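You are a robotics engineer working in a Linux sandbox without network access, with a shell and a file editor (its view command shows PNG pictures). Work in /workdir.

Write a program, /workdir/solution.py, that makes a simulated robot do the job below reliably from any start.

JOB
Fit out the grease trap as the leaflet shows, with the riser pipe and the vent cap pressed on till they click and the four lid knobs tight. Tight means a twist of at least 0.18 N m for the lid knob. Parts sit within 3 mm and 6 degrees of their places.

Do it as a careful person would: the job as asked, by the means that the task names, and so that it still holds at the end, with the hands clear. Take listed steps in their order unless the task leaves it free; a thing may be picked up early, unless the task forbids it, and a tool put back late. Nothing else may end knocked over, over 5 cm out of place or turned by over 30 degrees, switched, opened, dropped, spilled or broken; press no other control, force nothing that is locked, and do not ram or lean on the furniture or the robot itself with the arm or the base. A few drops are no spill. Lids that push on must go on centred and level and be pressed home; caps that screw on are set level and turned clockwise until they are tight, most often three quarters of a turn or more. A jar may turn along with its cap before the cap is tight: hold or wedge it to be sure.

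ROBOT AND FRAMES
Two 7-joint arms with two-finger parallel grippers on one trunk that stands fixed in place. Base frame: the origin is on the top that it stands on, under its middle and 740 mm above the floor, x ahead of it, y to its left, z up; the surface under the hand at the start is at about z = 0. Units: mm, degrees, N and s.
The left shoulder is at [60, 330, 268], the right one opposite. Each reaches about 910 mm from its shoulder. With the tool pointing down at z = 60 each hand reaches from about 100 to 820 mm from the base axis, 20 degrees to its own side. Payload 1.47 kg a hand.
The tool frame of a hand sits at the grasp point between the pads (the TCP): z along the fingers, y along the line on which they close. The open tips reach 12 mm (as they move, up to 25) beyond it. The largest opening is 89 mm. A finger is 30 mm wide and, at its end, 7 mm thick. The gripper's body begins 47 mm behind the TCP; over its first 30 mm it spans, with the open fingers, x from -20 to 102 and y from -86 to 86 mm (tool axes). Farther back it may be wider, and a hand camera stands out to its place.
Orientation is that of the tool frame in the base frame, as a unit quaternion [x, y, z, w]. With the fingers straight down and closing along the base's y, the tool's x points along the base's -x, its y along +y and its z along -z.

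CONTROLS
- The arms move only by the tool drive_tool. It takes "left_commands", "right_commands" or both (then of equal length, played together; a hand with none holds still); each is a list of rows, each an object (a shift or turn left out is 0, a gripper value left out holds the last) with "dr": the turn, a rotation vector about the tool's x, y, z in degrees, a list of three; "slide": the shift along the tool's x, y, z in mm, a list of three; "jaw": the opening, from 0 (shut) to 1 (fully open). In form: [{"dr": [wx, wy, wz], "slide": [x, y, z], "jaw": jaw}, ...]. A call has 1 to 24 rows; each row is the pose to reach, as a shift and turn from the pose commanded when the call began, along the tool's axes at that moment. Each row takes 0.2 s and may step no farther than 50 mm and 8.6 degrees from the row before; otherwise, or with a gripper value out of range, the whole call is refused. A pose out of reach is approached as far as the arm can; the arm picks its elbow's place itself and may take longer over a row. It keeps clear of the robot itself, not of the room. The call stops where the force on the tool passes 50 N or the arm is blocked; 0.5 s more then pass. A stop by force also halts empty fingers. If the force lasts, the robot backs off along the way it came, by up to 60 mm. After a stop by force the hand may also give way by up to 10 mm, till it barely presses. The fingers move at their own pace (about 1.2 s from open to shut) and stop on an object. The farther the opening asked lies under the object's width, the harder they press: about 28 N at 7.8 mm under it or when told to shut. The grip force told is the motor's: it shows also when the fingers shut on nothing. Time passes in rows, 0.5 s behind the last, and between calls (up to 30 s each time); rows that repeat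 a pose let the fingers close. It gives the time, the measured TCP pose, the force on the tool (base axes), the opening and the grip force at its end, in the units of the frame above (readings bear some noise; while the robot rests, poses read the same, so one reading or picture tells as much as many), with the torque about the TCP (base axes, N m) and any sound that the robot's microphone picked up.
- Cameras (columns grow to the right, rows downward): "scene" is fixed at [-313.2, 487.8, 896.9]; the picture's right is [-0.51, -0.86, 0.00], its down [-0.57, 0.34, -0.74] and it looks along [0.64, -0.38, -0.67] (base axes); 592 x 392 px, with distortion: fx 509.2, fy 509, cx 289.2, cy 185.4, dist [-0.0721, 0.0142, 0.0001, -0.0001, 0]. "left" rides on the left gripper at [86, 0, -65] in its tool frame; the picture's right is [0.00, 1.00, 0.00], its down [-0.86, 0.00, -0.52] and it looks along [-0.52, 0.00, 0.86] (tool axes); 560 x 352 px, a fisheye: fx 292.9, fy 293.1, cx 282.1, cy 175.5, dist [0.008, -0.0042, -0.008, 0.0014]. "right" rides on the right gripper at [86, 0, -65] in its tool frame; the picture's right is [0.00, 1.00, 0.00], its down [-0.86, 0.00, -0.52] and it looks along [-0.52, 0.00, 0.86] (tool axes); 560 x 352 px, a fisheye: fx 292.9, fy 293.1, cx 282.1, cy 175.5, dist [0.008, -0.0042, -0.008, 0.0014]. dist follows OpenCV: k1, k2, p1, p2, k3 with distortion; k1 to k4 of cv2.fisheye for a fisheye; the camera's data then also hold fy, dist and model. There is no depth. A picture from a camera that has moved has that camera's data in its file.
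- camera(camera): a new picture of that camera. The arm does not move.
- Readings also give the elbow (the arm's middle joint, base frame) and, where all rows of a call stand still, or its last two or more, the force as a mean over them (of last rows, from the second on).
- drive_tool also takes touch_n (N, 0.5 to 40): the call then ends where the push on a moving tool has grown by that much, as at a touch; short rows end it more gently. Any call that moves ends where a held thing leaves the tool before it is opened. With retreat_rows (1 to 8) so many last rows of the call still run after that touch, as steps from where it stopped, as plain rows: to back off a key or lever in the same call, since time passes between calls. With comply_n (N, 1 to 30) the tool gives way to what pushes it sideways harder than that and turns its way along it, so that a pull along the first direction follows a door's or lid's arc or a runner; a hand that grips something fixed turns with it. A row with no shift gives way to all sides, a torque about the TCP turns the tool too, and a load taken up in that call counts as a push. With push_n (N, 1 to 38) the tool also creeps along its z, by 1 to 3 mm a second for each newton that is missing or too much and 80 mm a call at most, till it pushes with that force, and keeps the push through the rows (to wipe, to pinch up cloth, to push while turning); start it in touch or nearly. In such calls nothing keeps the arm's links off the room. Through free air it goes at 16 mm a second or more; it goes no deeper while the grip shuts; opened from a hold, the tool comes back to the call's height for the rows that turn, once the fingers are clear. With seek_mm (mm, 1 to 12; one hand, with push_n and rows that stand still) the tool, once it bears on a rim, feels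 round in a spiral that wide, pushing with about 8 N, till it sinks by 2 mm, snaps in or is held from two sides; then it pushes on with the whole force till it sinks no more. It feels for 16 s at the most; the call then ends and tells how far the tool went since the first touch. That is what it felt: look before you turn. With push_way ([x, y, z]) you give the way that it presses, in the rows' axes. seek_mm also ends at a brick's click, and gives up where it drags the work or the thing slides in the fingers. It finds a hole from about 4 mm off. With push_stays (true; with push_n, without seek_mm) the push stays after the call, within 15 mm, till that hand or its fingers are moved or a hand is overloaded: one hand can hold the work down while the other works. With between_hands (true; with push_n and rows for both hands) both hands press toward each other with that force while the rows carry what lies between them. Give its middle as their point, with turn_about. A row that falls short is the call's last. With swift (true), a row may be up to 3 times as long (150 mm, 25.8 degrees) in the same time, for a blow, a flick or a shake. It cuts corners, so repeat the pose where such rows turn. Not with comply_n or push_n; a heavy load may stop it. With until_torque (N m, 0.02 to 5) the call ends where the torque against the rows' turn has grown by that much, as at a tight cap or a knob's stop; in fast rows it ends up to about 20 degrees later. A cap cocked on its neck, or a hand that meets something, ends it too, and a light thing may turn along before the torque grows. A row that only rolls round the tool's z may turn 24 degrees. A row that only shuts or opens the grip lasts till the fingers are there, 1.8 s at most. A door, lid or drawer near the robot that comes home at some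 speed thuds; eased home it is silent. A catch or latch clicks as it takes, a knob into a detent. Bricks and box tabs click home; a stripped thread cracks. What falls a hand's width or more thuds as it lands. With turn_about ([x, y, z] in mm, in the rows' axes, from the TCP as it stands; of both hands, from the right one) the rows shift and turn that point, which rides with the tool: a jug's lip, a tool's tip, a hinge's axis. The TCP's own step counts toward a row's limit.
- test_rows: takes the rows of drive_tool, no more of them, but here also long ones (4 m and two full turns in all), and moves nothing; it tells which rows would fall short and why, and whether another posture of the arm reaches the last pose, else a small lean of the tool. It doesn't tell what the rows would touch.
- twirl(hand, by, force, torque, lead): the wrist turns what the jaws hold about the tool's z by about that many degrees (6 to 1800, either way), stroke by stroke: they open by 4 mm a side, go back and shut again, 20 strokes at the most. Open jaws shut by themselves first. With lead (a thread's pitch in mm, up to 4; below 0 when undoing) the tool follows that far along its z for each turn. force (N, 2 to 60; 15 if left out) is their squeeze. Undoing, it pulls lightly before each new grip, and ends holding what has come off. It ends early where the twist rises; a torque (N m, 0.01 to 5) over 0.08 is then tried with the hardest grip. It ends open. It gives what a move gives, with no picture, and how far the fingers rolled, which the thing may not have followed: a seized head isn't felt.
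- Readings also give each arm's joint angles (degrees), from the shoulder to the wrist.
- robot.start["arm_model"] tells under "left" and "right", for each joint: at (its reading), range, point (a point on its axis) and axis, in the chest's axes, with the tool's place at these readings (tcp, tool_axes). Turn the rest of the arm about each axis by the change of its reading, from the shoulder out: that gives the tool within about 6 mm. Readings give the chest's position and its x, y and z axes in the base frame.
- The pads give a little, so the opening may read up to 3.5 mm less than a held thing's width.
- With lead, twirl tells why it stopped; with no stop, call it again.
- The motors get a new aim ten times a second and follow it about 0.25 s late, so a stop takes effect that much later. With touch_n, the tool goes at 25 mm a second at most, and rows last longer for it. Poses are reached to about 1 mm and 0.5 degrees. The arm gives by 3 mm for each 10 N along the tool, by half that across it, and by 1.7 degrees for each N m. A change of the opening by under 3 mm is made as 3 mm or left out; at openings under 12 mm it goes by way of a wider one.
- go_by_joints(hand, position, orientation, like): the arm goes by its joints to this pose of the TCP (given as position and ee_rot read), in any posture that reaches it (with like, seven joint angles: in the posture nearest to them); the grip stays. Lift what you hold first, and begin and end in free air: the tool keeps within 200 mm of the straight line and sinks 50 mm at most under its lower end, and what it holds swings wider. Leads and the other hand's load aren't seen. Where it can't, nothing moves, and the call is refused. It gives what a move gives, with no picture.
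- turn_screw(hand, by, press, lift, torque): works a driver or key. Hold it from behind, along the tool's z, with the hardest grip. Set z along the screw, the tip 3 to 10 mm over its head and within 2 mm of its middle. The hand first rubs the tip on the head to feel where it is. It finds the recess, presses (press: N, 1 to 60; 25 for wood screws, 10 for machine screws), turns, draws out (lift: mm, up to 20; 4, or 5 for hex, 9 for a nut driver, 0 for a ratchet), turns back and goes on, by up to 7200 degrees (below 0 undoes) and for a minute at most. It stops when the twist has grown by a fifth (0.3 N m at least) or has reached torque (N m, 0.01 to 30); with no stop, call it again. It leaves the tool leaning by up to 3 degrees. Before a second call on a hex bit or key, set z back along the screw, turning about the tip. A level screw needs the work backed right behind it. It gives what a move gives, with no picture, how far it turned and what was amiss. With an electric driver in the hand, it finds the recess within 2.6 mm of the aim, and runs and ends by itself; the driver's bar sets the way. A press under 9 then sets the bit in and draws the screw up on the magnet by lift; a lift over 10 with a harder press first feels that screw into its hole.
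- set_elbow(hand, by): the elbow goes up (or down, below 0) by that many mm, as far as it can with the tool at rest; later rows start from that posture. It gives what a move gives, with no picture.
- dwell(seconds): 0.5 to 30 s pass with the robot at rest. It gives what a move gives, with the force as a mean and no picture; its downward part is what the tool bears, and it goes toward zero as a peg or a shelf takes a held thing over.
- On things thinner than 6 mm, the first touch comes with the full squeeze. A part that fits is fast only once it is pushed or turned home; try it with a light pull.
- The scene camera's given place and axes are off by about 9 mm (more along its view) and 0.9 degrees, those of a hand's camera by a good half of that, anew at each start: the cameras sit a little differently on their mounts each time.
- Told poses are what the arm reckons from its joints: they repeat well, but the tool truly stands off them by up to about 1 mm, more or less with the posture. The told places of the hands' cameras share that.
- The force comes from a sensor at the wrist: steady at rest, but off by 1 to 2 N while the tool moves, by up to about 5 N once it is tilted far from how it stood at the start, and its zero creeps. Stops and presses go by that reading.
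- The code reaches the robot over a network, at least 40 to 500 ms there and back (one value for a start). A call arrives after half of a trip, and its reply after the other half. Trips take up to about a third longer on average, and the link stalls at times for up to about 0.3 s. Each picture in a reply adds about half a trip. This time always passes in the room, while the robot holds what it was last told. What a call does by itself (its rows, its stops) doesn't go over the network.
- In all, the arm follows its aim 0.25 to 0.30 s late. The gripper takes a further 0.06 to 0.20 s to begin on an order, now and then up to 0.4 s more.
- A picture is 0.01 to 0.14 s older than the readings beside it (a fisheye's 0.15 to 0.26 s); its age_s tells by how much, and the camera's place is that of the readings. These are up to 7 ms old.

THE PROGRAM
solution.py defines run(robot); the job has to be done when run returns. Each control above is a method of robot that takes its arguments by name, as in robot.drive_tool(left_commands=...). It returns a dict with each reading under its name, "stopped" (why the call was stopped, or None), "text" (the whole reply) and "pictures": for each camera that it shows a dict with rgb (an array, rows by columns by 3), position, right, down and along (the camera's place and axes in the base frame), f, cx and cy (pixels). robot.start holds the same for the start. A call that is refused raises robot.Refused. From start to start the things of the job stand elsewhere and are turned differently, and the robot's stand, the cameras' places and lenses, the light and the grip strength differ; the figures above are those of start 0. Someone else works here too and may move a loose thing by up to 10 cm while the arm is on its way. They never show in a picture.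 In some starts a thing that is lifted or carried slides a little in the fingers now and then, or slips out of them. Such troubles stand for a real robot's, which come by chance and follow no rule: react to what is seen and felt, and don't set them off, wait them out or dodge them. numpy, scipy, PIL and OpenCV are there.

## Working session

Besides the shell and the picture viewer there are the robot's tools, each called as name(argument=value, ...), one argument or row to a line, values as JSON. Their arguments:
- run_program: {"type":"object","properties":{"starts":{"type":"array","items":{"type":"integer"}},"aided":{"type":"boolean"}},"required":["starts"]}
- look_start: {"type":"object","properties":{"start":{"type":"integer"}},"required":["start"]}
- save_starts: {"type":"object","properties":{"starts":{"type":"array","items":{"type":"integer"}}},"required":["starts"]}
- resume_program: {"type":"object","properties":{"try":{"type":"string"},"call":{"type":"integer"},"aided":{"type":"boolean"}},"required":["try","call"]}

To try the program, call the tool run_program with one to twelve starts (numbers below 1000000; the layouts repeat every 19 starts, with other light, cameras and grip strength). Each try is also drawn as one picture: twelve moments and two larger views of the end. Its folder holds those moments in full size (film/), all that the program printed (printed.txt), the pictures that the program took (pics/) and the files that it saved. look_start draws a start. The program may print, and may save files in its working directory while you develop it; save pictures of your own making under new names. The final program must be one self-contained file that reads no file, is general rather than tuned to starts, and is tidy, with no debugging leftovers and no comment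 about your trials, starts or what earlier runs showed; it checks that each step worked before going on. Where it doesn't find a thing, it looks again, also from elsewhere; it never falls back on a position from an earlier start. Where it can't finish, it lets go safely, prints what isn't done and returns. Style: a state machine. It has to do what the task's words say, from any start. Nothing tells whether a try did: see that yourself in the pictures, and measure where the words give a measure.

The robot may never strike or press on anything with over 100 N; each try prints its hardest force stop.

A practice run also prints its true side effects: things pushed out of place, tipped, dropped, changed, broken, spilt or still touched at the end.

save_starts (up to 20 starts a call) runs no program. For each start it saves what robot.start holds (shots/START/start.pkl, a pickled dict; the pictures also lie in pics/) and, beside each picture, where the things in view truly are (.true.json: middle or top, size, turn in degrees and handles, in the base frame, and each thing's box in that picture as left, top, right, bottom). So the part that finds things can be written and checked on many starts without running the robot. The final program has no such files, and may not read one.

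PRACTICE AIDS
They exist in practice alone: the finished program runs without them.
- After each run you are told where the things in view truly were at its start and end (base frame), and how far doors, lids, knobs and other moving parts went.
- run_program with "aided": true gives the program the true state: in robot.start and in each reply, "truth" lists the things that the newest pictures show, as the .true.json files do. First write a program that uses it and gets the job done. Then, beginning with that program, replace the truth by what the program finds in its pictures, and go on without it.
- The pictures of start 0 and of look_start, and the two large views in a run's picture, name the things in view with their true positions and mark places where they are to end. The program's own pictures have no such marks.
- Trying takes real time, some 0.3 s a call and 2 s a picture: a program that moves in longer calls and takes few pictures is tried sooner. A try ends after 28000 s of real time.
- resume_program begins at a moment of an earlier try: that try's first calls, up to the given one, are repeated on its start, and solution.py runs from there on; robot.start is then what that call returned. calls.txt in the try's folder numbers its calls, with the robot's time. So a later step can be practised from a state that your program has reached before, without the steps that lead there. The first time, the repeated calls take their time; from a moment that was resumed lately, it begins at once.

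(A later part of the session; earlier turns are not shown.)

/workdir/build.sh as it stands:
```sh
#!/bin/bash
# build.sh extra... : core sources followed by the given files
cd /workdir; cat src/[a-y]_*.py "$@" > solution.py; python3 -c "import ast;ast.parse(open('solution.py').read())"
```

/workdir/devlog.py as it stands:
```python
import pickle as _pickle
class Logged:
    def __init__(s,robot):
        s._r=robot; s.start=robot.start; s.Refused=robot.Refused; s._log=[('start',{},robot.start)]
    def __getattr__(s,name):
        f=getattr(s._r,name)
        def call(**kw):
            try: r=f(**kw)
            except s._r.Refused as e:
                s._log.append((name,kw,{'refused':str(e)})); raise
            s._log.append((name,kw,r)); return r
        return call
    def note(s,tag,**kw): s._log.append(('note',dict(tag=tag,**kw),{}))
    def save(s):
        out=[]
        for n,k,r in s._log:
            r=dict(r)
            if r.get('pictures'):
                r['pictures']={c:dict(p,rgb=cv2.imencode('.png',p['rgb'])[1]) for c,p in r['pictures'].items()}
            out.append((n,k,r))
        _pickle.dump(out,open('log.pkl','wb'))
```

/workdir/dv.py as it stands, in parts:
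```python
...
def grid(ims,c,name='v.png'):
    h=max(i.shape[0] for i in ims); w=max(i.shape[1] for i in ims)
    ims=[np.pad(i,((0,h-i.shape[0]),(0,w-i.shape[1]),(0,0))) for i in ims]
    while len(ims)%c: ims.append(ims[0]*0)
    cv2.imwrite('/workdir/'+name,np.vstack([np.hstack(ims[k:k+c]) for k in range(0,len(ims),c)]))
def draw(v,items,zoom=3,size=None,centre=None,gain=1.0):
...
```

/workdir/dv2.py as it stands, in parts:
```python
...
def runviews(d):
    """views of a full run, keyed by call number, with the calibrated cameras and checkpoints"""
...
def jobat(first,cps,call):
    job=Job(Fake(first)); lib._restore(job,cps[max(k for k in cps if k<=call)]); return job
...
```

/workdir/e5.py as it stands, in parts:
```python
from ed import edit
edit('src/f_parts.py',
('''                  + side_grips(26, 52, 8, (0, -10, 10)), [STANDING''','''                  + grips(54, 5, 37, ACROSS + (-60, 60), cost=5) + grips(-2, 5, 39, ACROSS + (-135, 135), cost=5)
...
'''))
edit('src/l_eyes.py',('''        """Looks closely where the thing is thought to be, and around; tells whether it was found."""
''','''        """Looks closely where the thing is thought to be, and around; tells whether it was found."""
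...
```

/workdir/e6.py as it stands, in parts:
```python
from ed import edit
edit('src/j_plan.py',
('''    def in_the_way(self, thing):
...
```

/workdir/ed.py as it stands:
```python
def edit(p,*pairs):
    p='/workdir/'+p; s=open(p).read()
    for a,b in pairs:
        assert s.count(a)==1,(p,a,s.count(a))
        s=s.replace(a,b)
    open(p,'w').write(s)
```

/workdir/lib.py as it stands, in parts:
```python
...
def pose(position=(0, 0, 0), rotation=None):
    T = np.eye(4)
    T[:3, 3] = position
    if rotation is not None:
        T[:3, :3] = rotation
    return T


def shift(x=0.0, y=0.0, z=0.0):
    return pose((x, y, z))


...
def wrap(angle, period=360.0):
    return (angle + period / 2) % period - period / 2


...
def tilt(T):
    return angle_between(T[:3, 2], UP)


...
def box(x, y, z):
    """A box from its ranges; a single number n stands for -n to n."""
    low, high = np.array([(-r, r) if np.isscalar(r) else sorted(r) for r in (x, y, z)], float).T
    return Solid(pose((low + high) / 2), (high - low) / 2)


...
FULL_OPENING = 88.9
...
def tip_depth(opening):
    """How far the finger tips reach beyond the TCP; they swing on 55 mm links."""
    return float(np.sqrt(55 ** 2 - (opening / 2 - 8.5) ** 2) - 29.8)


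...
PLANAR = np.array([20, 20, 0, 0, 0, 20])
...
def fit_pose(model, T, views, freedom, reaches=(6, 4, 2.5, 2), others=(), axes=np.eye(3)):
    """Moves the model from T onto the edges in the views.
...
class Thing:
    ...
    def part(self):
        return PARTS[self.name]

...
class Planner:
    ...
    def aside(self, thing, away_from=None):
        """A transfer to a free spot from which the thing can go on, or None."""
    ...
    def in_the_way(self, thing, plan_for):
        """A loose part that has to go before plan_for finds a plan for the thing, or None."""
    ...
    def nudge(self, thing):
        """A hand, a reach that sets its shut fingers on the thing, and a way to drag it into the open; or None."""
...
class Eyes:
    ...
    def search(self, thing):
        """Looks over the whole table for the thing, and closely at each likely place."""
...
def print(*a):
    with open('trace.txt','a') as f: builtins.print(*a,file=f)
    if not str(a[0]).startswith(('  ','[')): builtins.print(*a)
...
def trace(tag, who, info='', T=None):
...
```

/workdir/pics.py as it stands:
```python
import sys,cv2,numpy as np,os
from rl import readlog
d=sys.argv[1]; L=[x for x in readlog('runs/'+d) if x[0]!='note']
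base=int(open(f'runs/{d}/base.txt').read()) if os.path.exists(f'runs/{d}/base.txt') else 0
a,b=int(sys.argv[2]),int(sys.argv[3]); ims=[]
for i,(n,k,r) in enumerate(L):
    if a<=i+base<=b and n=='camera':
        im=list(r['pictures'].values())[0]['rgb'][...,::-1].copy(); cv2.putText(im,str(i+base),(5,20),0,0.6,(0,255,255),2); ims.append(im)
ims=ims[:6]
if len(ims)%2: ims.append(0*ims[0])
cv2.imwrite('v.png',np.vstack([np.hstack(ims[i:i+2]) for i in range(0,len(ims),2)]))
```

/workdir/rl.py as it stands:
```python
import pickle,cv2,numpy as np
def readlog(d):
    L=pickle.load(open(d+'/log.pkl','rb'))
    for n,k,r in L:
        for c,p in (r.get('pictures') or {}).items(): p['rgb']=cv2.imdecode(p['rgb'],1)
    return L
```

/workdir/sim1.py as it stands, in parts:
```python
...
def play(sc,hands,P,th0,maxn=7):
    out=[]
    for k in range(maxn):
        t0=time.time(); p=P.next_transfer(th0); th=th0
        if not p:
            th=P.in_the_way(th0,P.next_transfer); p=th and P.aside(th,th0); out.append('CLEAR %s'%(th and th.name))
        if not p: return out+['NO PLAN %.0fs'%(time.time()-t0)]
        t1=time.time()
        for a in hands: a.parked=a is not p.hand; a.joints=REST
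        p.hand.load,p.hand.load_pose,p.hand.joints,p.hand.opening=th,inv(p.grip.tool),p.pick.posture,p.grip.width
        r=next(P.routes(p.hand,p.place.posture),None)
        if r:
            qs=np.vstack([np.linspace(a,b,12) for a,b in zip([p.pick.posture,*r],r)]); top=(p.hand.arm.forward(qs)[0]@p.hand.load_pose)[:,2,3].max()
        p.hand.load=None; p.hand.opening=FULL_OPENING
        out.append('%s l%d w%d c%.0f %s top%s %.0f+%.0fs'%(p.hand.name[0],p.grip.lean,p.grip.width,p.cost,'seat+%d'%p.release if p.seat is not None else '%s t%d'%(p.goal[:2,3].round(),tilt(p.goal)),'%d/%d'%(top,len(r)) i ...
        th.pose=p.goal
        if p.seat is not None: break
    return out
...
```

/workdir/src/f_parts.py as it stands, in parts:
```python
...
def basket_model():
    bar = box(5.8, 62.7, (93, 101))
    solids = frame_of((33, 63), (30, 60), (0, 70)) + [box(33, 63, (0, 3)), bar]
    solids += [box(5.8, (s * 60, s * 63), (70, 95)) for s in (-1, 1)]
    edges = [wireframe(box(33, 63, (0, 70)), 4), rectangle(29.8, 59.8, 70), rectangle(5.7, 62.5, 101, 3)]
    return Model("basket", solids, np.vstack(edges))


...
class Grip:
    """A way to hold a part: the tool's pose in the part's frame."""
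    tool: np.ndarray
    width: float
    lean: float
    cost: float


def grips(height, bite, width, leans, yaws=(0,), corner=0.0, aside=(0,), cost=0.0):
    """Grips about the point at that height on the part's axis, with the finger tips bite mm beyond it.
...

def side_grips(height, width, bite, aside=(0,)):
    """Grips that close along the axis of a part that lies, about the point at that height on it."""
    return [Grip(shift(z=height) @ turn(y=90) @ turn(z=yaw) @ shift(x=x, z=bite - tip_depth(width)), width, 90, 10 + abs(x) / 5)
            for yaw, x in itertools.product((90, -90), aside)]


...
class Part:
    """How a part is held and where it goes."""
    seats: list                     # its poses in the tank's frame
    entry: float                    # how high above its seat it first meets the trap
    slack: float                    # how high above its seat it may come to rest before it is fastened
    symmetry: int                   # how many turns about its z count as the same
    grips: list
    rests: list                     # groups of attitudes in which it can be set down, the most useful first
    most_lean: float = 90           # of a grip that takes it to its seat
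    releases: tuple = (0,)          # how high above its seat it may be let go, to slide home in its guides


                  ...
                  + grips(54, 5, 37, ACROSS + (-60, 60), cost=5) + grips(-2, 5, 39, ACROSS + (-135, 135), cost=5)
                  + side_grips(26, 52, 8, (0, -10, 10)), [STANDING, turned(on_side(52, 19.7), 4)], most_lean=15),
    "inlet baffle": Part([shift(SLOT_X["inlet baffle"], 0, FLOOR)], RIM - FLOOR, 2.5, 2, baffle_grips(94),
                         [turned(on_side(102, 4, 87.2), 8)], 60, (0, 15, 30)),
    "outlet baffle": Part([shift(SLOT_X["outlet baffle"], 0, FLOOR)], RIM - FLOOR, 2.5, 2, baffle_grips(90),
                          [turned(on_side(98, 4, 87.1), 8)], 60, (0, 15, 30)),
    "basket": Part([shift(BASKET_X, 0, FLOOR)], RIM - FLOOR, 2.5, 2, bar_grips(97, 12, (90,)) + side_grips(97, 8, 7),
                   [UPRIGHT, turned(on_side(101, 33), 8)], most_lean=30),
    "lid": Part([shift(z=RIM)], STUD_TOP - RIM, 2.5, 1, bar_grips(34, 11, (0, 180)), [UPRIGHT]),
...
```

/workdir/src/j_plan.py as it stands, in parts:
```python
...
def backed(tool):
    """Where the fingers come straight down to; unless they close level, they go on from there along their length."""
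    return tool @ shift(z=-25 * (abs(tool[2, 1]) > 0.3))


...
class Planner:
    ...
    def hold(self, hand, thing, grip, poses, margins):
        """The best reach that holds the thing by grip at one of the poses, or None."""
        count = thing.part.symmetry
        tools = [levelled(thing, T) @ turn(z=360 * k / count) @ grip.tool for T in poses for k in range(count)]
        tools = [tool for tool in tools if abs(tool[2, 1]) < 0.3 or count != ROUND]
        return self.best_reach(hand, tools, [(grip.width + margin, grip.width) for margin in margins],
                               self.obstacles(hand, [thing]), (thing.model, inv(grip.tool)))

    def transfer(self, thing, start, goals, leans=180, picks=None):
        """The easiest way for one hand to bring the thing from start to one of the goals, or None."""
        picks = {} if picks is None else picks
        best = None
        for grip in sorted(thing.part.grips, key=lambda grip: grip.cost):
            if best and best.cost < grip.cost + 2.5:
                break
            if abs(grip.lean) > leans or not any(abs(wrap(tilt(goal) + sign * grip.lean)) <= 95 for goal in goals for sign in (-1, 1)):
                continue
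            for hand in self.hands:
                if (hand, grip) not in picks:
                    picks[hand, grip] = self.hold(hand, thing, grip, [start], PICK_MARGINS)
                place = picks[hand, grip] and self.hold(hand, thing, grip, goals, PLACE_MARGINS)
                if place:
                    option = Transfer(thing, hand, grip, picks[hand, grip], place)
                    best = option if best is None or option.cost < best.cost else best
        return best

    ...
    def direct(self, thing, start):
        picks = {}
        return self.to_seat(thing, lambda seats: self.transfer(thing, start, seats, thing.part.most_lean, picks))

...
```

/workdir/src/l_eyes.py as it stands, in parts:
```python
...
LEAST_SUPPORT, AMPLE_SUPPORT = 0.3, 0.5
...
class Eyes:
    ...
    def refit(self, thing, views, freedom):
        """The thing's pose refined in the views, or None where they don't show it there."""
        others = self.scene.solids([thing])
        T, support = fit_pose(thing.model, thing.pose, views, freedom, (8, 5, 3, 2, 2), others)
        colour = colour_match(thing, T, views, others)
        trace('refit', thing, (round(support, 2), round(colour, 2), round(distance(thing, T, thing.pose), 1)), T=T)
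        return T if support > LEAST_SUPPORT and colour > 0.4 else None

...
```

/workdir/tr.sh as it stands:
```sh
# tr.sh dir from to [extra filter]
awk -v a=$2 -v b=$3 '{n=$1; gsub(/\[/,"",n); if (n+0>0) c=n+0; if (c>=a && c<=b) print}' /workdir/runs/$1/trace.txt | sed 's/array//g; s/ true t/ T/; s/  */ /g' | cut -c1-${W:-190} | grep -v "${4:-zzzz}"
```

```bash
cd /workdir && python3 q1.py 028_start69 650 660 | cut -c1-330; bash tr.sh 028_start69 640 665; python3 pics.py 028_start58 84 100
```

```text
650 dwell right {'seconds': 0.5} t 1284.1 [57.4, -836.0, 438.2] [-146.0, 13.0, 54.0, 75.0, 13.0, 95.0, -2.0] F [-0.2, -0.7, 0.8] op 27.9 
651 camera left {'camera': 'left'} t None None 0 F None op None taken
652 go_by_joints left {'to': [328.0, 201.0, 193.0]} t 1293.7 [327.8, 201.5, 192.9] [59.0, -38.0, -31.0, 152.0, -20.0, 64.0, -153.0] F [-0.3, -0.2, 0.8] op 27.2 
653 drive_tool left {'touch_n': 6.0, 'rows': (4, {'slide': [0.0, -0.0, 76.0], 'dr': [0.0, 0.0, 0.0]})} t 1297.3 [327.4, 201.1, 117.2] [59.0, -29.0, -36.0, 160.0, -23.0, 47.0, -154.0] F [-0.4, -0.2, 0.9] op 27.2 left joints allow a turn about the tool's z of: [50.0, -360.0]
654 dwell right {'seconds': 0.5} t 1298.3 [57.3, -836.0, 438.2] [-146.0, 13.0, 54.0, 75.0, 13.0, 95.0, -2.0] F [-0.3, -0.7, 0.7] op 27.9 
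655 camera left {'camera': 'left'} t None None 0 F None op None taken
656 drive_tool left {'rows': (1, {'slide': [0.2, 0.4, 0.0], 'dr': [0.0, 0.0, -0.1]})} t 1299.2 [327.2, 201.0, 117.4] [59.0, -29.0, -36.0, 160.0, -23.0, 47.0, -154.0] F [-0.5, -0.3, 0.8] op 27.2 left joints allow a turn about the tool's z of: [50.0, -360.0]
657 drive_tool left {'touch_n': 4.0, 'rows': (6, {'slide': [-0.0, 0.0, 58.0], 'dr': [0.0, 0.0, 0.0]})} t 1301.1 [327.1, 201.6, 91.0] [60.0, -24.0, -38.0, 162.0, -23.0, 40.0, -154.0] F [-0.5, -0.3, 0.8] op 27.2 left joints allow a turn about the tool's z of: [50.0, -360.0] | stops so far: 1, the hardest at 50 N | stopped in row 4
658 drive_tool left {'rows': (3, {'slide': [0.0, 0.0, -30.0], 'dr': [0.0, 0.0, 0.0]})} t 1302.3 [327.1, 202.0, 121.0] [59.0, -30.0, -35.0, 160.0, -23.0, 48.0, -154.0] F [-0.4, -0.3, 0.7] op 27.2 left joints allow a turn about the tool's z of: [50.0, -360.0] | stops so far: 1, the hardest at 50 N
659 drive_tool left {'rows': (3, {'slide': [0.0, 0.0, -72.0], 'dr': [0.0, 0.0, 0.0]})} t 1303.5 [327.1, 201.8, 193.5] [58.0, -38.0, -30.0, 152.0, -20.0, 64.0, -154.0] F [-0.3, -0.5, 0.7] op 27.2 left joints allow a turn about the tool's z of: [70.0, -360.0] | stops so far: 1, the hardest at 50 N
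660 go_by_joints left {'to': [319.0, 157.0, 180.0]} t 1308.8 [319.2, 157.1, 179.5] [32.0, -28.0, 2.0, 152.0, 1.0, 56.0, 63.0] F [-0.4, -0.3, 0.7] op 27.2 stops so far: 1, the hardest at 50 N
[(119, 'snap'), (150, 'thud')]
 641 refit basket (0.66, 0.96, 1.1) at [313.6 156.4 41. ] t90.0 err [-0.4 -0.6 0. ] T90 dyaw 5.0
Setback in PICK: the hand met something above the basket
[645 t1277 cpu215] RECOVER basket
[645 t1277 cpu215] LOCATE basket
 651 inspect basket [(0.41, 0.6), (0.34, 0.6)] at [314.1 156.6 41. ] t90.0 err [ 0.1 -0.4 0. ] T90 dyaw 6.0
[651 t1284 cpu217] PLAN basket
 plan basket left lean 90 w 8 cost 26.3 (6.4 9.9) op 27 19 spot [592. 420. 0.] tilt 0
[651 t1284 cpu218] PICK basket
 655 refit basket (0.62, 0.95, 0.5) at [314. 157. 41.] t90.0 err [0. 0. 0.] T90 dyaw 6.1
Setback in PICK: the hand met something above the basket
[659 t1304 cpu218] RECOVER basket
[659 t1304 cpu218] LOCATE basket
 665 inspect basket [(0.43, 0.63), (0.38, 0.65)] at [304.7 126.4 38.9] t89.5 err [ -9.3 -30.6 -2.1] T90 dyaw 6.2
[665 t1314 cpu221] PLAN basket
 plan basket right lean 90 w 8 cost 23.9 (3.4 10.0) op 27 19 spot [ 592. -660. 0.] tilt 0
[665 t1314 cpu221] PICK basket
```

View /workdir/v.png

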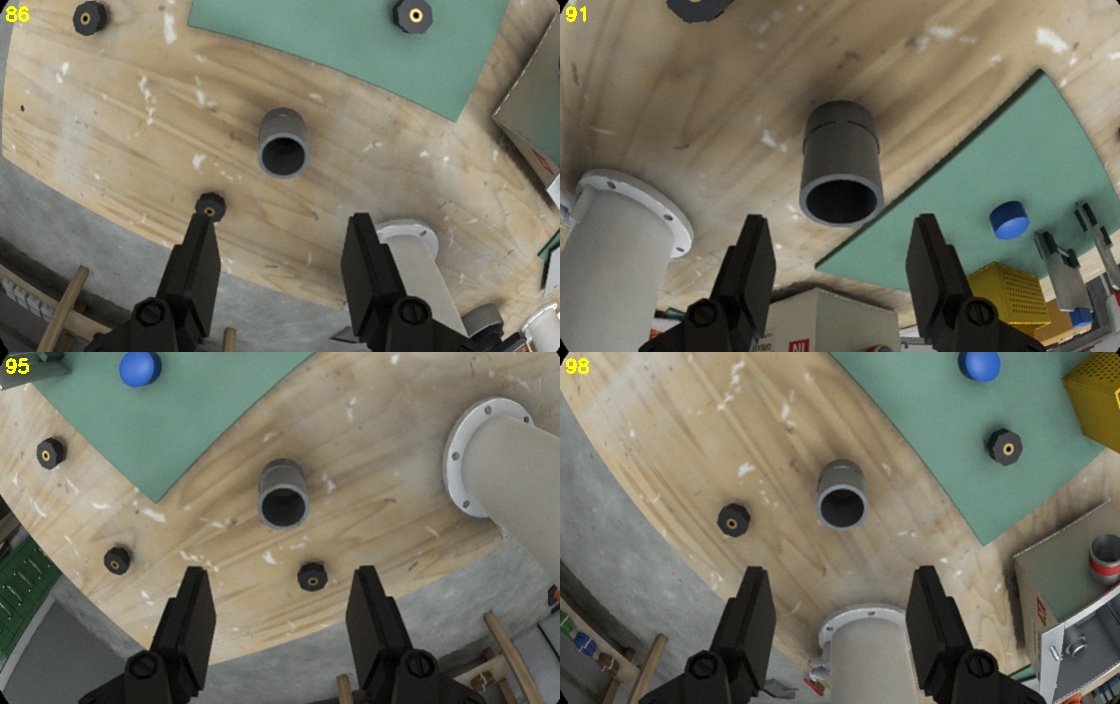

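```bash
cd /workdir && python3 - <<'E'
import re,glob,numpy as np
rows=[]
for f in glob.glob('runs/02[0-9]_*/trace.txt'):
    for l in open(f):
        m=re.search(r'refit (.*?) \((.*?)\) at .*? err \[(.*?)\]',l)
        if m:
            try:
                s,c,d=eval(m.group(2).replace('(','').replace(')','')); e=np.array(m.group(3).split(),float)
            except Exception as ex:
                continue
            rows.append((m.group(1),s,c,np.linalg.norm(e),f.split('/')[1],l.split()[0]))
print(len(rows))
print('good but low',[r for r in rows if r[3]<4 and (r[1]*r[2]<0.25 )])
print('bad but high',[r for r in rows if 8<r[3]<40 and r[1]>0.25 and r[1]*r[2]>0.08 and r[0]!='knob'])
print('bad knobs',[r for r in rows if 8<r[3]<40 and r[1]>0.25 and r[1]*r[2]>0.08 and r[0]=='knob'])
E
```

```text
1066
good but low [('riser', 0.71, 0.29, np.float64(0.7071067811865476), '028_start58', '91')]
bad but high [('basket', 0.28, 0.84, np.float64(14.929835899968895), '028_start69', '304'), ('basket', 0.48, 0.94, np.float64(8.684468895678076), '028_start80', '308')]
bad knobs [('knob', 0.34, 0.37, np.float64(19.56578646515391), '028_start69', '539'), ('knob', 0.48, 0.64, np.float64(8.044874144447506), '028_start69', '630')]
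```

```bash
cd /workdir && python3 - <<'E'
from ed import edit
edit('src/l_eyes.py',("support > LEAST_SUPPORT and colour > 0.4 else","support > LEAST_SUPPORT and support * colour > 0.17 else"))
edit('src/f_parts.py',
("""    lean: float
    cost: float

""","""    lean: float
    cost: float
    room: float = FULL_OPENING      # how far the fingers can open there without meeting the part

"""),
("def side_grips(height, width, bite, aside=(0,)):","def side_grips(height, width, bite, aside=(0,), room=FULL_OPENING):"),
("""shift(x=x, z=bite - tip_depth(width)), width, 90, 10 + abs(x) / 5)
            for yaw, x in""","""shift(x=x, z=bite - tip_depth(width)),
                 width, 90, 10 + abs(x) / 5, room) for yaw, x in"""),
("side_grips(97, 8, 7),","side_grips(97, 8, 5, room=17),"),
("    most_lean: float = 90           # of a grip that takes it to its seat","    leans: tuple = (-90, 90)        # the range of the grips that may take it to its seat"),
("most_lean=15)","(-15, 15))"),("most_lean=30)","(-30, 30))"),
("87.2), 8)], 60,","87.2), 8)], (-60, 30),"),("87.1), 8)], 60,","87.1), 8)], (-60, 30),"),
)
edit('src/j_plan.py',
("[(grip.width + margin, grip.width) for margin in margins]","[(min(grip.width + margin, grip.room), grip.width) for margin in margins]"),
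("goals, leans=180, picks","goals, leans=(-180, 180), picks"),
("""            if abs(grip.lean) > leans or not any(abs(wrap(tilt(goal) + sign * grip.lean)) <= 95 for goal in goals for sign in (-1, 1)):
""","""            from_above = any(abs(wrap(tilt(goal) + sign * grip.lean)) <= 95 for goal in goals for sign in (-1, 1))
            if not from_above or not leans[0] <= grip.lean <= leans[1]:
"""),
("thing.part.most_lean","thing.part.leans"),
)
E
grep -n "most_lean" src/*; sh mklib.sh; (OMP_NUM_THREADS=1 python3 sim2.py outlet_baffle flat 58 59 62 65 68 69 > s1.txt &  OMP_NUM_THREADS=1 python3 sim2.py inlet_baffle flat 71 73 75 79 80 > s2.txt; wait); cat s1.txt s2.txt
```

```text
58 -741.0 600.0 [259. 456.  12.] yaw -102 t87 l l120 w54 c21 [569. 731.] t87 top232/1 2+0s | l l-60 w54 c22 seat+15 top202/1 0+0s
58 -741.0 600.0 [342. 426.  12.] yaw -140 t87 CLEAR None | NO PLAN 3s
59 -741.0 621.0 [203.  22.  12.] yaw 123 t87 r l-52 w54 c21 seat+15 top201/2 0+0s
59 -741.0 621.0 [ 129. -167.    4.] yaw -5 t87 l l-135 w54 c25 [580. 203.] t87 top186/1 1+0s | l l-52 w54 c16 seat+15 top233/2 0+0s
62 -743.0 622.0 [275.   4.  12.] yaw 25 t87 CLEAR basket | l l0 w12 c2 [568. 288.] t0 top188/1 2+0s | r l-52 w54 c15 seat+15 top221/2 0+0s
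62 -743.0 622.0 [219.  -6.  12.] yaw 125 t87 r l-52 w54 c15 seat+15 top227/2 0+0s
65 -742.0 605.0 [330.  43.  12.] yaw 65 t87 l l90 w16 c20 [555. 324.] t87 top198/1 2+0s | l l-60 w54 c24 seat+15 top347/2 0+0s
65 -742.0 605.0 [362.  37.  12.] yaw 101 t87 l l90 w16 c17 [569. 289.] t87 top204/1 3+0s | l l-52 w54 c17 seat+15 top255/2 0+0s
68 -740.0 613.0 [280. -27.  12.] yaw -133 t87 CLEAR None | NO PLAN 4s
68 -740.0 613.0 [240. -37.  12.] yaw -59 t87 r l-135 w54 c22 [ 557. -743.] t87 top387/2 2+1s | r l-52 w54 c19 seat+15 top200/2 0+0s
69 -709.0 632.0 [265. 178.  12.] yaw -100 t87 l l-60 w54 c19 seat+15 top186/2 0+0s
69 -709.0 632.0 [257. 103.  12.] yaw -106 t87 l l120 w54 c19 [604. 359.] t87 top242/1 2+0s | l l-52 w54 c14 seat+15 top233/2 0+0s
71 -743.0 604.0 [384. 204.  12.] yaw -118 t87 CLEAR basket | l l0 w12 c3 [592. 468.] t0 top192/1 4+0s | CLEAR None | NO PLAN 14s
71 -743.0 604.0 [351. 196.  12.] yaw 112 t87 l l-52 w54 c22 seat+0 top193/1 0+0s
73 -741.0 621.0 [202.  50.  12.] yaw -133 t87 r l90 w16 c13 [ 643. -588.] t87 top324/2 2+0s | r l-52 w54 c23 seat+0 top233/2 0+0s
73 -741.0 621.0 [284. 266.   4.] yaw -72 t87 CLEAR None | NO PLAN 5s
75 -742.0 605.0 [271.  65.  12.] yaw 31 t87 l l90 w54 c17 [556. 276.] t87 top205/1 4+0s | l l-52 w54 c17 seat+15 top223/1 0+0s
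75 -742.0 605.0 [264.  73.  12.] yaw -9 t87 l l90 w16 c16 [556. 276.] t87 top202/1 3+0s | l l-52 w54 c17 seat+15 top223/1 0+0s
79 -742.0 605.0 [398. 128.  12.] yaw -83 t87 l l90 w16 c13 [541. 324.] t87 top195/1 3+0s | l l-60 w54 c20 seat+30 top196/2 0+0s
79 -742.0 605.0 [397. 115.  12.] yaw -86 t87 l l90 w16 c13 [541. 312.] t87 top194/1 3+0s | l l-60 w54 c20 seat+30 top199/2 0+0s
80 -743.0 622.0 [182.  42.  12.] yaw 33 t87 l l90 w54 c16 [544. 228.] t87 top211/1 2+0s | l l-52 w54 c16 seat+15 top331/2 0+0s
80 -743.0 622.0 [ 145. -198.    4.] yaw 179 t87 CLEAR None | NO PLAN 2s
```

```bash
cd /workdir && python3 - <<'E'
from ed import edit
edit('sim1.py',("""        if not p: return out+['NO PLAN""","""        if not p and tilt(th0.pose)>10:
            n=P.nudge(th0)
            if n: out.append('DRAG %s'%n[2][:2].round()); th0.pose=pose(n[2])@th0.pose; continue
            th=P.in_the_way(th0,P.nudge); p=th and P.aside(th,th0); out.append('CLEAR2 %s'%(th and th.name))
        if not p: return out+['NO PLAN"""))
E
echo "dict(resume=('028_start69',545),hook='h3.py',until='lid',drops={})" > cfg.txt; ./build.sh devlog.py devrun.py; (OMP_NUM_THREADS=1 python3 sim2.py outlet_baffle flat 58 68 > s1.txt &  OMP_NUM_THREADS=1 python3 sim2.py inlet_baffle flat 71 73 80 > s2.txt; wait); cat s1.txt s2.txt; head -5 runs/028_start69/calls.txt; ls runs/028_start69
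```

```text
58 -741.0 600.0 [259. 456.  12.] yaw -102 t87 l l120 w54 c21 [569. 731.] t87 top232/1 2+0s | l l-60 w54 c22 seat+15 top202/1 0+0s
58 -741.0 600.0 [342. 426.  12.] yaw -140 t87 CLEAR None | DRAG [-32.  32.] | l l90 w16 c19 [639. 731.] t87 top251/1 2+0s | l l-52 w54 c19 seat+15 top231/2 0+0s
68 -740.0 613.0 [280. -27.  12.] yaw -133 t87 CLEAR None | DRAG [ 0. 45.] | r l90 w16 c14 [ 627. -743.] t87 top335/2 2+0s | r l-52 w54 c16 seat+15 top223/2 0+0s
68 -740.0 613.0 [240. -37.  12.] yaw -59 t87 r l-135 w54 c22 [ 557. -743.] t87 top387/2 2+1s | r l-52 w54 c19 seat+15 top200/2 0+0s
71 -743.0 604.0 [384. 204.  12.] yaw -118 t87 CLEAR basket | l l0 w12 c3 [592. 468.] t0 top192/1 5+0s | CLEAR None | DRAG [17. 42.] | r l90 w54 c15 [ 556. -588.] t87 top341/2 5+0s | r l-52 w54 c19 seat+0 top193/2 0+0s
71 -743.0 604.0 [351. 196.  12.] yaw 112 t87 l l-52 w54 c22 seat+0 top193/1 0+0s
73 -741.0 621.0 [202.  50.  12.] yaw -133 t87 r l90 w16 c13 [ 643. -588.] t87 top324/2 2+0s | r l-52 w54 c23 seat+0 top233/2 0+0s
73 -741.0 621.0 [284. 266.   4.] yaw -72 t87 CLEAR None | DRAG [-17.  42.] | l l90 w16 c23 [532. 252.] t87 top243/1 2+0s | l l-52 w54 c16 seat+15 top328/2 0+0s
80 -743.0 622.0 [182.  42.  12.] yaw 33 t87 l l90 w54 c16 [544. 228.] t87 top211/1 2+0s | l l-52 w54 c16 seat+15 top331/2 0+0s
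80 -743.0 622.0 [ 145. -198.    4.] yaw 179 t87 CLEAR None | DRAG [-17.  42.] | l l-60 w54 c23 seat+30 top223/2 0+0s
1 2.8 s go_by_joints
2 5.6 s go_by_joints
3 8.0 s go_by_joints
4 9.1 s dwell
5 9.2 s camera
calls.txt
cps.pkl
film
film.png
first.pkl
log.pkl
pics
printed.txt
solution.py
trace.txt
```

resume_program(
  try="028_start69",
  call=545,
  aided=true,
)

```text
start 69: the program ran to its end; ended at 1481 s after 205 calls; force stops 0; side effects: trap baffle red was dropped, not set down; trap basket was dropped, not set down; trap baffle blue was dropped, not set down; picture: runs/029_start69/film.png
truly, at the start (base frame, mm): grease trap tank middle [310.0, -92.0, 67.0], turned 179.0 degrees; inlet baffle middle [397.0, 345.0, 59.0], turned -78.0 degrees; outlet baffle middle [407.0, 296.0, 57.0], turned -78.0 degrees; strainer basket middle [431.0, 209.0, 59.0], turned -78.0 degrees; trap lid middle [332.0, -424.0, 38.0], turned -174.0 degrees; riser pipe middle [271.0, 298.0, 27.0], turned -49.0 degrees; lid knob middle [206.0, 309.0, 18.0], turned -70.0 degrees; lid knob middle [433.0, 76.0, 10.0], turned 161.0 degrees; lid knob middle [348.0, 72.0, 10.0], turned 2.0 degrees; lid knob middle [373.0, 445.0, 10.0], turned -100.0 degrees; vent cap middle [297.0, 247.0, 18.0], turned -78.0 degrees; trap parts board middle [356.0, 250.0, 17.0], turned -78.0 degrees; leaflet middle [603.0, -60.0, 133.0], turned -90.0 degrees; trap lid board middle [363.0, -419.0, 9.0], turned -90.0 degrees
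truly, at the end (base frame, mm): grease trap tank middle [310.0, -92.0, 67.0], turned 179.0 degrees; inlet baffle middle [355.0, -93.0, 62.0], turned -1.0 degrees; outlet baffle middle [260.0, -92.0, 60.0], turned -1.0 degrees; strainer basket middle [283.0, 160.0, 41.0], turned -128.0 degrees; trap lid middle [332.0, -424.0, 38.0], turned -174.0 degrees; riser pipe middle [220.0, -90.0, 80.0], turned -34.0 degrees; lid knob middle [213.0, 326.0, 18.0], turned -72.0 degrees; lid knob middle [127.0, 117.0, 13.0], turned 13.0 degrees; lid knob middle [347.0, 77.0, 10.0], turned 10.0 degrees; lid knob middle [373.0, 445.0, 10.0], turned -100.0 degrees; vent cap middle [265.0, 291.0, 18.0], turned -130.0 degrees
truly, parts that move: tile snapper lever turns from 0 (shut) to 55 (open) degrees: -0 at the start, -0 to -0 on the way, -0 at the end; green trial tile slides from 0 (shut) to 4 (open) mm: 0 at the start, 0 to 0 on the way, 0 at the end
Setback in PICK: the hand met something above the basket
Setback in PICK: the hand met something above the basket
Setback in PICK: the fingers did not get the basket properly
Setback in PICK: the fingers did not get the basket properly
Setback in PICK: the fingers did not get the basket properly
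Setback in PICK: the fingers did not get the basket properly
Setback in PICK: the hand met something above the basket
Setback in PICK: the fingers did not get the basket properly
Setback in PICK: the fingers did not get the basket properly
GAVE UP basket [([283.0, 160.0, 41.0], -128.0, 90)]
DONE basket [([283.0, 160.0, 41.0], -128.0, 90)] setbacks 11 plans 12
Not done: lid, knob, knob, knob, knob, cap
```

```bash
cd /workdir && bash tr.sh 029_start69 545 660 | grep -v "^\[" | head -50; python3 q1.py 029_start69 550 556 | cut -c1-330;  python3 q1.py 029_start69 580 592 | cut -c1-330
```

```text
 550 refit basket (0.67, 0.95, 1.5) at [354.7 167.5 44. ] t99.9 err [-1.3 -0.5 -0. ] T100 dyaw 0.0
Setback in PICK: the hand met something above the basket
 560 inspect basket [(0.08, 0.15), (0.38, 0.65)] at [356.2 165.8 44. ] t99.9 err [ 0.2 -0.2 -0. ] T100 dyaw 0.1
 plan basket left lean 90 w 8 cost 24.0 (4.2 9.9) op 17 17 spot [592. 408. 0.] tilt 0
 565 refit basket (0.72, 0.94, 1.2) at [356.4 166.9 44. ] t99.9 err [ 0.4 0.9 -0. ] T100 dyaw 0.2
Setback in PICK: the hand met something above the basket
 575 inspect basket [(0.08, 0.15), (0.37, 0.64)] at [357.4 165.3 44. ] t99.9 err [ 0.4 -0.7 -0. ] T100 dyaw 0.1
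 plan basket right lean 90 w 8 cost 23.5 (3.0 10.0) op 17 17 spot [ 592. -660. 0.] tilt 0
 584 refit basket (0.73, 0.95, 0.8) at [357.3 165.8 44. ] t99.9 err [ 0.3 -0.2 -0. ] T100 dyaw 0.2
 587 gripped right 12.7 
Setback in PICK: the fingers did not get the basket properly
 596 inspect basket [(0.22, 0.37), (0.34, 0.58)] at [357.1 166.5 37.4] t91.0 err [-0.9 -2.5 -3.6] T90 dyaw -10.2
 plan basket right lean 90 w 8 cost 21.8 (1.4 10.4) op 17 17 spot [ 592. -660. 0.] tilt 0
 600 refit basket (0.56, 0.96, 2.7) at [356.2 168.4 37.4] t91.0 err [-1.8 -0.6 -3.6] T90 dyaw -10.6
 603 gripped right 13.1 
Setback in PICK: the fingers did not get the basket properly
 612 inspect basket [(0.47, 0.7), (0.36, 0.63)] at [357.6 170.8 41. ] t90.0 err [-0.4 -0.2 0. ] T90 dyaw -10.2
 612 drag left (([395.98, 159.61, 99.54]), 0, ([-41.57, -17.22, 0. ])) 
 622 dragged left (([356.7, 142. , 98.3]), ([1.7, 0.2, 8.9]), '') 
 635 inspect basket [(0.42, 0.63), (0.37, 0.63), (0.0, 0.04), (0.0, 0.05), (0.38, 0.57), (0.12, 0.17)] at [322.7 153.9 41. ] t90.0 err [ 0.7 -0.1 0. ] T90 dyaw 1.8
 635 refit knob (0.0, 0.0, 3.3) at [360.1 105.3 10. ] t0.0 err [11.1 25.3 0. ] T0
 635 inspect knob [(0.19, 0.39), (0.05, 0.15), (0.0, 0.0)] at [342.4 89.9 11.4] t76.5 err [-6.6 9.9 1.4] T0
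 635 refit cap (0.77, 0.98, 0.3) at [265.4 290.8 17.3] t0.0 err [ 0.4 -0.2 -0.7] T0
 635 refit knob (0.5, 0.64, 4.0) at [206.8 328.1 18. ] t180.0 err [-6.2 2.1 0. ] T0
 641 inspect basket [(0.41, 0.62), (0.35, 0.62)] at [322.8 153.7 41. ] t90.0 err [ 0.8 -0.3 0. ] T90 dyaw 1.9
 plan basket left lean 90 w 8 cost 24.9 (4.5 10.4) op 17 17 spot [592. 420. 0.] tilt 0
 646 refit basket (0.66, 0.97, 1.0) at [321.8 153.5 41. ] t90.0 err [-0.2 -0.5 0. ] T90 dyaw 1.9
 649 gripped left 12.7 
Setback in PICK: the fingers did not get the basket properly
 658 inspect basket [(0.43, 0.62), (0.35, 0.62)] at [323.2 155.5 41. ] t90.0 err [ 0.2 -0.5 0. ] T90 dyaw 1.6
 plan basket left lean 90 w 8 cost 25.6 (5.8 9.9) op 17 17 spot [592. 420. 0.] tilt 0
550 camera left {'camera': 'left'} t None None 0 F None op None taken
551 drive_tool left {'rows': (1, {'slide': [-1.5, 0.0, 0.0], 'dr': [0.0, 0.0, -0.0]})} t 1094.7 [369.3, 214.6, 128.0] [16.0, -18.0, -0.0, 154.0, 14.0, 46.0, -11.0] F [0.1, 0.0, 1.1] op 27.2 left joints allow a turn about the tool's z of: [220.0, -220.0]
552 drive_tool left {'touch_n': 4.0, 'rows': (8, {'slide': [-0.1, -12.7, 73.0], 'dr': [-0.0, 0.0, 0.0]})} t 1097.3 [368.9, 214.2, 86.0] [17.0, -12.0, -0.0, 156.0, 17.0, 37.0, -14.0] F [0.6, 0.1, 1.6] op 27.2 left joints allow a turn about the tool's z of: [170.0, -200.0] | stopped in row 6 (left hand): the force on the tool chan
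553 drive_tool left {'rows': (3, {'slide': [0.0, 5.1, -29.6], 'dr': [0.0, 0.0, 0.0]})} t 1098.5 [368.5, 214.3, 116.2] [16.0, -17.0, -0.0, 154.0, 14.0, 43.0, -12.0] F [0.0, 0.0, 0.9] op 27.2 left joints allow a turn about the tool's z of: [220.0, -220.0]
554 drive_tool left {'rows': (4, {'slide': [0.1, 19.7, -113.0], 'dr': [0.0, 0.0, 0.0]})} t 1099.9 [368.5, 214.6, 230.1] [14.0, -28.0, -0.0, 143.0, 11.0, 65.0, -7.0] F [0.2, -0.1, 0.8] op 27.2 left joints allow a turn about the tool's z of: [240.0, -240.0]
555 go_by_joints left {'to': [360.0, 170.0, 183.0]} t 1102.8 [359.6, 170.2, 182.8] [27.0, -22.0, 1.0, 147.0, 0.0, 56.0, 88.0] F [0.3, 0.1, 0.8] op 27.2 
556 dwell right {'seconds': 0.5} t 1103.9 [57.5, -836.7, 438.4] [-145.0, 13.0, 53.0, 75.0, 12.0, 95.0, -2.0] F [-0.4, -0.3, 0.6] op 25.3 
[]
580 go_by_joints right {'to': [372.0, 212.0, 233.0]} t 1143.8 [371.5, 212.9, 232.3] [60.0, 45.0, 2.0, 49.0, -4.0, 95.0, -102.0] F [0.7, -0.1, 0.2] op 25.3 
581 drive_tool right {'rows': (1, {'jaw': 0.2})} t 1144.8 [372.2, 212.7, 232.7] [60.0, 45.0, 2.0, 49.0, -4.0, 95.0, -102.0] F [0.4, -0.5, 0.2] op 17.3 right joints allow a turn about the tool's z of: [290.0, -80.0]
582 drive_tool right {'touch_n': 6.0, 'rows': (6, {'slide': [0.1, 17.9, 103.1], 'dr': [0.0, 0.0, 0.0]})} t 1149.6 [372.0, 212.2, 128.0] [59.0, 45.0, 4.0, 66.0, -5.0, 78.0, -100.0] F [0.2, -0.2, 0.6] op 16.7 right joints allow a turn about the tool's z of: [300.0, -80.0]
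583 dwell right {'seconds': 0.5} t 1150.6 [372.0, 212.4, 128.4] [59.0, 45.0, 4.0, 66.0, -5.0, 78.0, -100.0] F [0.1, -0.2, 0.4] op 16.7 
584 camera right {'camera': 'right'} t None None 0 F None op None taken
585 drive_tool right {'rows': (1, {'slide': [0.5, 0.4, -0.1], 'dr': [-0.0, -0.0, -0.2]})} t 1151.5 [371.0, 212.9, 128.1] [59.0, 45.0, 4.0, 66.0, -5.0, 78.0, -100.0] F [0.3, -0.3, 0.5] op 16.7 right joints allow a turn about the tool's z of: [300.0, -80.0]
586 drive_tool right {'touch_n': 4.0, 'rows': (8, {'slide': [0.1, 12.4, 71.2], 'dr': [-0.0, 0.0, 0.0]})} t 1155.0 [371.2, 212.9, 56.0] [60.0, 50.0, 2.0, 71.0, -4.0, 69.0, -100.0] F [0.2, -0.4, 0.5] op 17.3 right joints allow a turn about the tool's z of: [300.0, -80.0]
587 drive_tool right {'rows': (1, {'jaw': 0.0})} t 1156.2 [371.4, 213.4, 56.5] [60.0, 50.0, 2.0, 70.0, -4.0, 70.0, -100.0] F [0.5, -0.4, 0.8] op 12.7 right joints allow a turn about the tool's z of: [300.0, -80.0]
588 drive_tool right {'rows': (1, {'jaw': 0.2})} t 1157.2 [371.3, 213.4, 56.4] [60.0, 50.0, 2.0, 70.0, -4.0, 70.0, -100.0] F [0.4, -0.3, 0.5] op 17.3 right joints allow a turn about the tool's z of: [300.0, -80.0]
589 drive_tool right {'rows': (3, {'slide': [-0.0, -5.1, -29.6], 'dr': [0.0, 0.0, 0.0]})} t 1158.3 [371.1, 212.9, 85.7] [60.0, 48.0, 2.0, 69.0, -4.0, 73.0, -100.0] F [0.1, -0.3, 0.3] op 17.3 right joints allow a turn about the tool's z of: [300.0, -80.0]
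590 drive_tool right {'rows': (5, {'slide': [-0.1, -25.2, -144.8], 'dr': [0.0, 0.0, 0.0]})} t 1159.9 [370.8, 212.9, 232.4] [59.0, 45.0, 4.0, 50.0, -5.0, 95.0, -101.0] F [0.1, -0.4, 0.2] op 17.3 right joints allow a turn about the tool's z of: [290.0, -80.0]
591 go_by_joints right {'to': [355.0, 169.0, 187.0]} t 1163.0 [354.4, 168.8, 186.2] [60.0, 23.0, -1.0, 94.0, 0.0, 63.0, -1.0] F [0.1, -0.3, 0.2] op 17.3 
592 dwell right {'seconds': 0.5} t 1164.0 [354.6, 169.0, 186.4] [60.0, 23.0, -1.0, 94.0, 0.0, 63.0, -1.0] F [0.0, -0.4, 0.5] op 17.3 
[]
```

```bash
cd /workdir && python3 q1.py 029_start69 561 569 | cut -c1-330; cat > t37.py <<'E'
from dv2 import *
V,cps,R,first=runviews('runs/029_start69')
out=[]
for c in (565,584,646):
    v=V[c]; job=jobat(first,cps,c-1); th=job.thing; m=th.model
    T,s=fit_pose(m,th.pose,[v],PLANAR)
    out.append(draw(v,[(m,T)],2.2,(290,260),gain=1.3))
grid(out,2)
E
python3 t37.py
```

```text
561 go_by_joints left {'to': [371.0, 213.0, 233.0]} t 1110.7 [370.6, 213.2, 232.9] [-21.0, -32.0, 30.0, 141.0, 26.0, 71.0, 159.0] F [0.1, 0.2, 0.9] op 27.2 
562 drive_tool left {'rows': (1, {'jaw': 0.2})} t 1111.8 [370.5, 213.2, 232.7] [-20.0, -32.0, 30.0, 141.0, 26.0, 71.0, 159.0] F [0.2, 0.1, 0.9] op 17.3 left joints allow a turn about the tool's z of: [360.0, -60.0]
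563 drive_tool left {'touch_n': 6.0, 'rows': (6, {'slide': [0.1, 17.9, 103.1], 'dr': [0.0, 0.0, 0.0]})} t 1116.6 [370.2, 213.0, 128.5] [-20.0, -22.0, 36.0, 152.0, 30.0, 50.0, 157.0] F [0.2, 0.2, 1.2] op 17.3 left joints allow a turn about the tool's z of: [350.0, -40.0]
564 dwell right {'seconds': 0.5} t 1117.7 [57.5, -836.7, 438.4] [-145.0, 13.0, 53.0, 75.0, 12.0, 95.0, -2.0] F [-0.4, -0.3, 0.6] op 25.3 
565 camera left {'camera': 'left'} t None None 0 F None op None taken
566 drive_tool left {'rows': (1, {'slide': [0.2, 1.0, -0.2], 'dr': [-0.0, -0.0, -0.1]})} t 1118.6 [371.0, 213.8, 128.5] [-20.0, -22.0, 36.0, 152.0, 30.0, 50.0, 156.0] F [0.2, 0.0, 0.9] op 17.3 left joints allow a turn about the tool's z of: [350.0, -40.0]
567 drive_tool left {'touch_n': 4.0, 'rows': (8, {'slide': [0.1, 12.4, 71.2], 'dr': [0.0, -0.0, 0.0]})} t 1121.2 [370.3, 214.2, 86.1] [-21.0, -14.0, 38.0, 155.0, 30.0, 40.0, 156.0] F [0.2, -0.2, 1.1] op 17.3 left joints allow a turn about the tool's z of: [340.0, -20.0] | stopped in row 6 (left hand): the force on the tool chang
568 drive_tool left {'rows': (3, {'slide': [-0.0, -5.1, -29.6], 'dr': [0.0, 0.0, 0.0]})} t 1122.4 [370.3, 213.9, 116.0] [-20.0, -20.0, 36.0, 153.0, 30.0, 47.0, 156.0] F [0.0, 0.1, 1.0] op 17.3 left joints allow a turn about the tool's z of: [350.0, -40.0]
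569 drive_tool left {'rows': (4, {'slide': [-0.1, -20.0, -114.8], 'dr': [0.0, 0.0, 0.0]})} t 1123.7 [370.3, 214.0, 233.2] [-20.0, -32.0, 29.0, 141.0, 26.0, 71.0, 159.0] F [0.1, -0.2, 0.7] op 17.3 left joints allow a turn about the tool's z of: [360.0, -60.0]
[]
```

View /workdir/v.png

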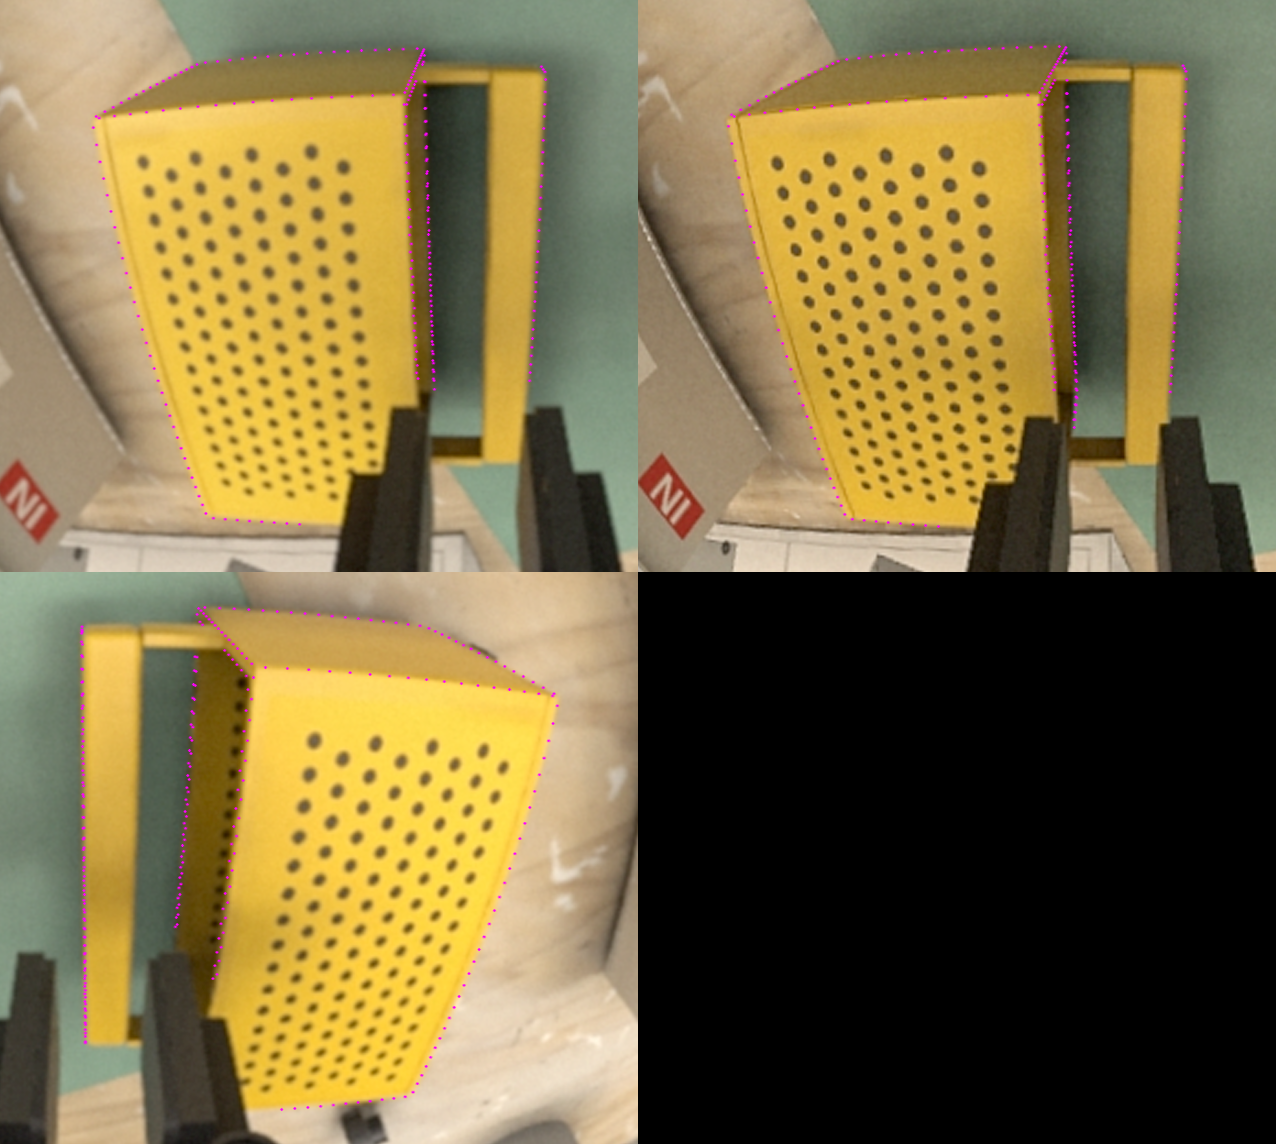

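```bash
cd /workdir && python3 - <<'E'
from ed import edit
edit('src/f_parts.py',("bar = box(5.8, 62.7, (93, 101))","bar = box(5.8, 62.7, (89, 101))"),("side_grips(97, 8, 5, room=17)","side_grips(96.5, 12, 6, room=19)"))
edit('src/j_plan.py',("z=-25 * (abs(tool[2, 1]) > 0.3))","z=-28 * (abs(tool[2, 1]) > 0.07))"))
E
echo "dict(resume=('028_start69',529),hook='h3.py',until='lid',drops={})" > cfg.txt; ./build.sh devlog.py devrun.py
```

```text
(no output)
```

resume_program(
  try="028_start69",
  call=529,
  aided=true,
)

```text
start 69: the program ran to its end; ended at 1208 s after 76 calls; force stops 0; side effects: trap baffle blue was dropped, not set down; trap basket was dropped, not set down; trap baffle red was dropped, not set down; picture: runs/030_start69/film.png
truly, at the start (base frame, mm): grease trap tank middle [310.0, -92.0, 67.0], turned 179.0 degrees; inlet baffle middle [397.0, 345.0, 59.0], turned -78.0 degrees; outlet baffle middle [407.0, 296.0, 57.0], turned -78.0 degrees; strainer basket middle [431.0, 209.0, 59.0], turned -78.0 degrees; trap lid middle [332.0, -424.0, 38.0], turned -174.0 degrees; riser pipe middle [271.0, 298.0, 27.0], turned -49.0 degrees; lid knob middle [206.0, 309.0, 18.0], turned -70.0 degrees; lid knob middle [433.0, 76.0, 10.0], turned 161.0 degrees; lid knob middle [348.0, 72.0, 10.0], turned 2.0 degrees; lid knob middle [373.0, 445.0, 10.0], turned -100.0 degrees; vent cap middle [297.0, 247.0, 18.0], turned -78.0 degrees; trap parts board middle [356.0, 250.0, 17.0], turned -78.0 degrees; leaflet middle [603.0, -60.0, 133.0], turned -90.0 degrees; trap lid board middle [363.0, -419.0, 9.0], turned -90.0 degrees
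truly, at the end (base frame, mm): grease trap tank middle [310.0, -92.0, 67.0], turned 179.0 degrees; inlet baffle middle [355.0, -93.0, 62.0], turned -1.0 degrees; outlet baffle middle [260.0, -92.0, 60.0], turned -1.0 degrees; strainer basket middle [397.0, -93.0, 62.0], turned -1.0 degrees; trap lid middle [332.0, -424.0, 38.0], turned -174.0 degrees; riser pipe middle [220.0, -90.0, 80.0], turned -34.0 degrees; lid knob middle [213.0, 326.0, 18.0], turned -71.0 degrees; lid knob middle [127.0, 117.0, 13.0], turned 13.0 degrees; lid knob middle [358.0, 99.0, 10.0], turned 2.0 degrees; lid knob middle [373.0, 445.0, 10.0], turned -100.0 degrees; vent cap middle [265.0, 291.0, 18.0], turned -130.0 degrees
truly, parts that move: tile snapper lever turns from 0 (shut) to 55 (open) degrees: -0 at the start, -0 to -0 on the way, -0 at the end; green trial tile slides from 0 (shut) to 4 (open) mm: 0 at the start, 0 to 0 on the way, 0 at the end
DONE basket [([397.0, -93.0, 62.0], -1.0, 0)] setbacks 2 plans 3
Not done: lid, knob, knob, knob, knob, cap
```

```bash
cd /workdir && echo "dict(hook='h3.py',until='x',drops={'riser':(0,0.9),'lid':(0,0.8),'knob':(0,0.95),'cap':(0,0.95)},seed=1)" > cfg.txt; ./build.sh devlog.py devrun.py
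```

```text
(no output)
```

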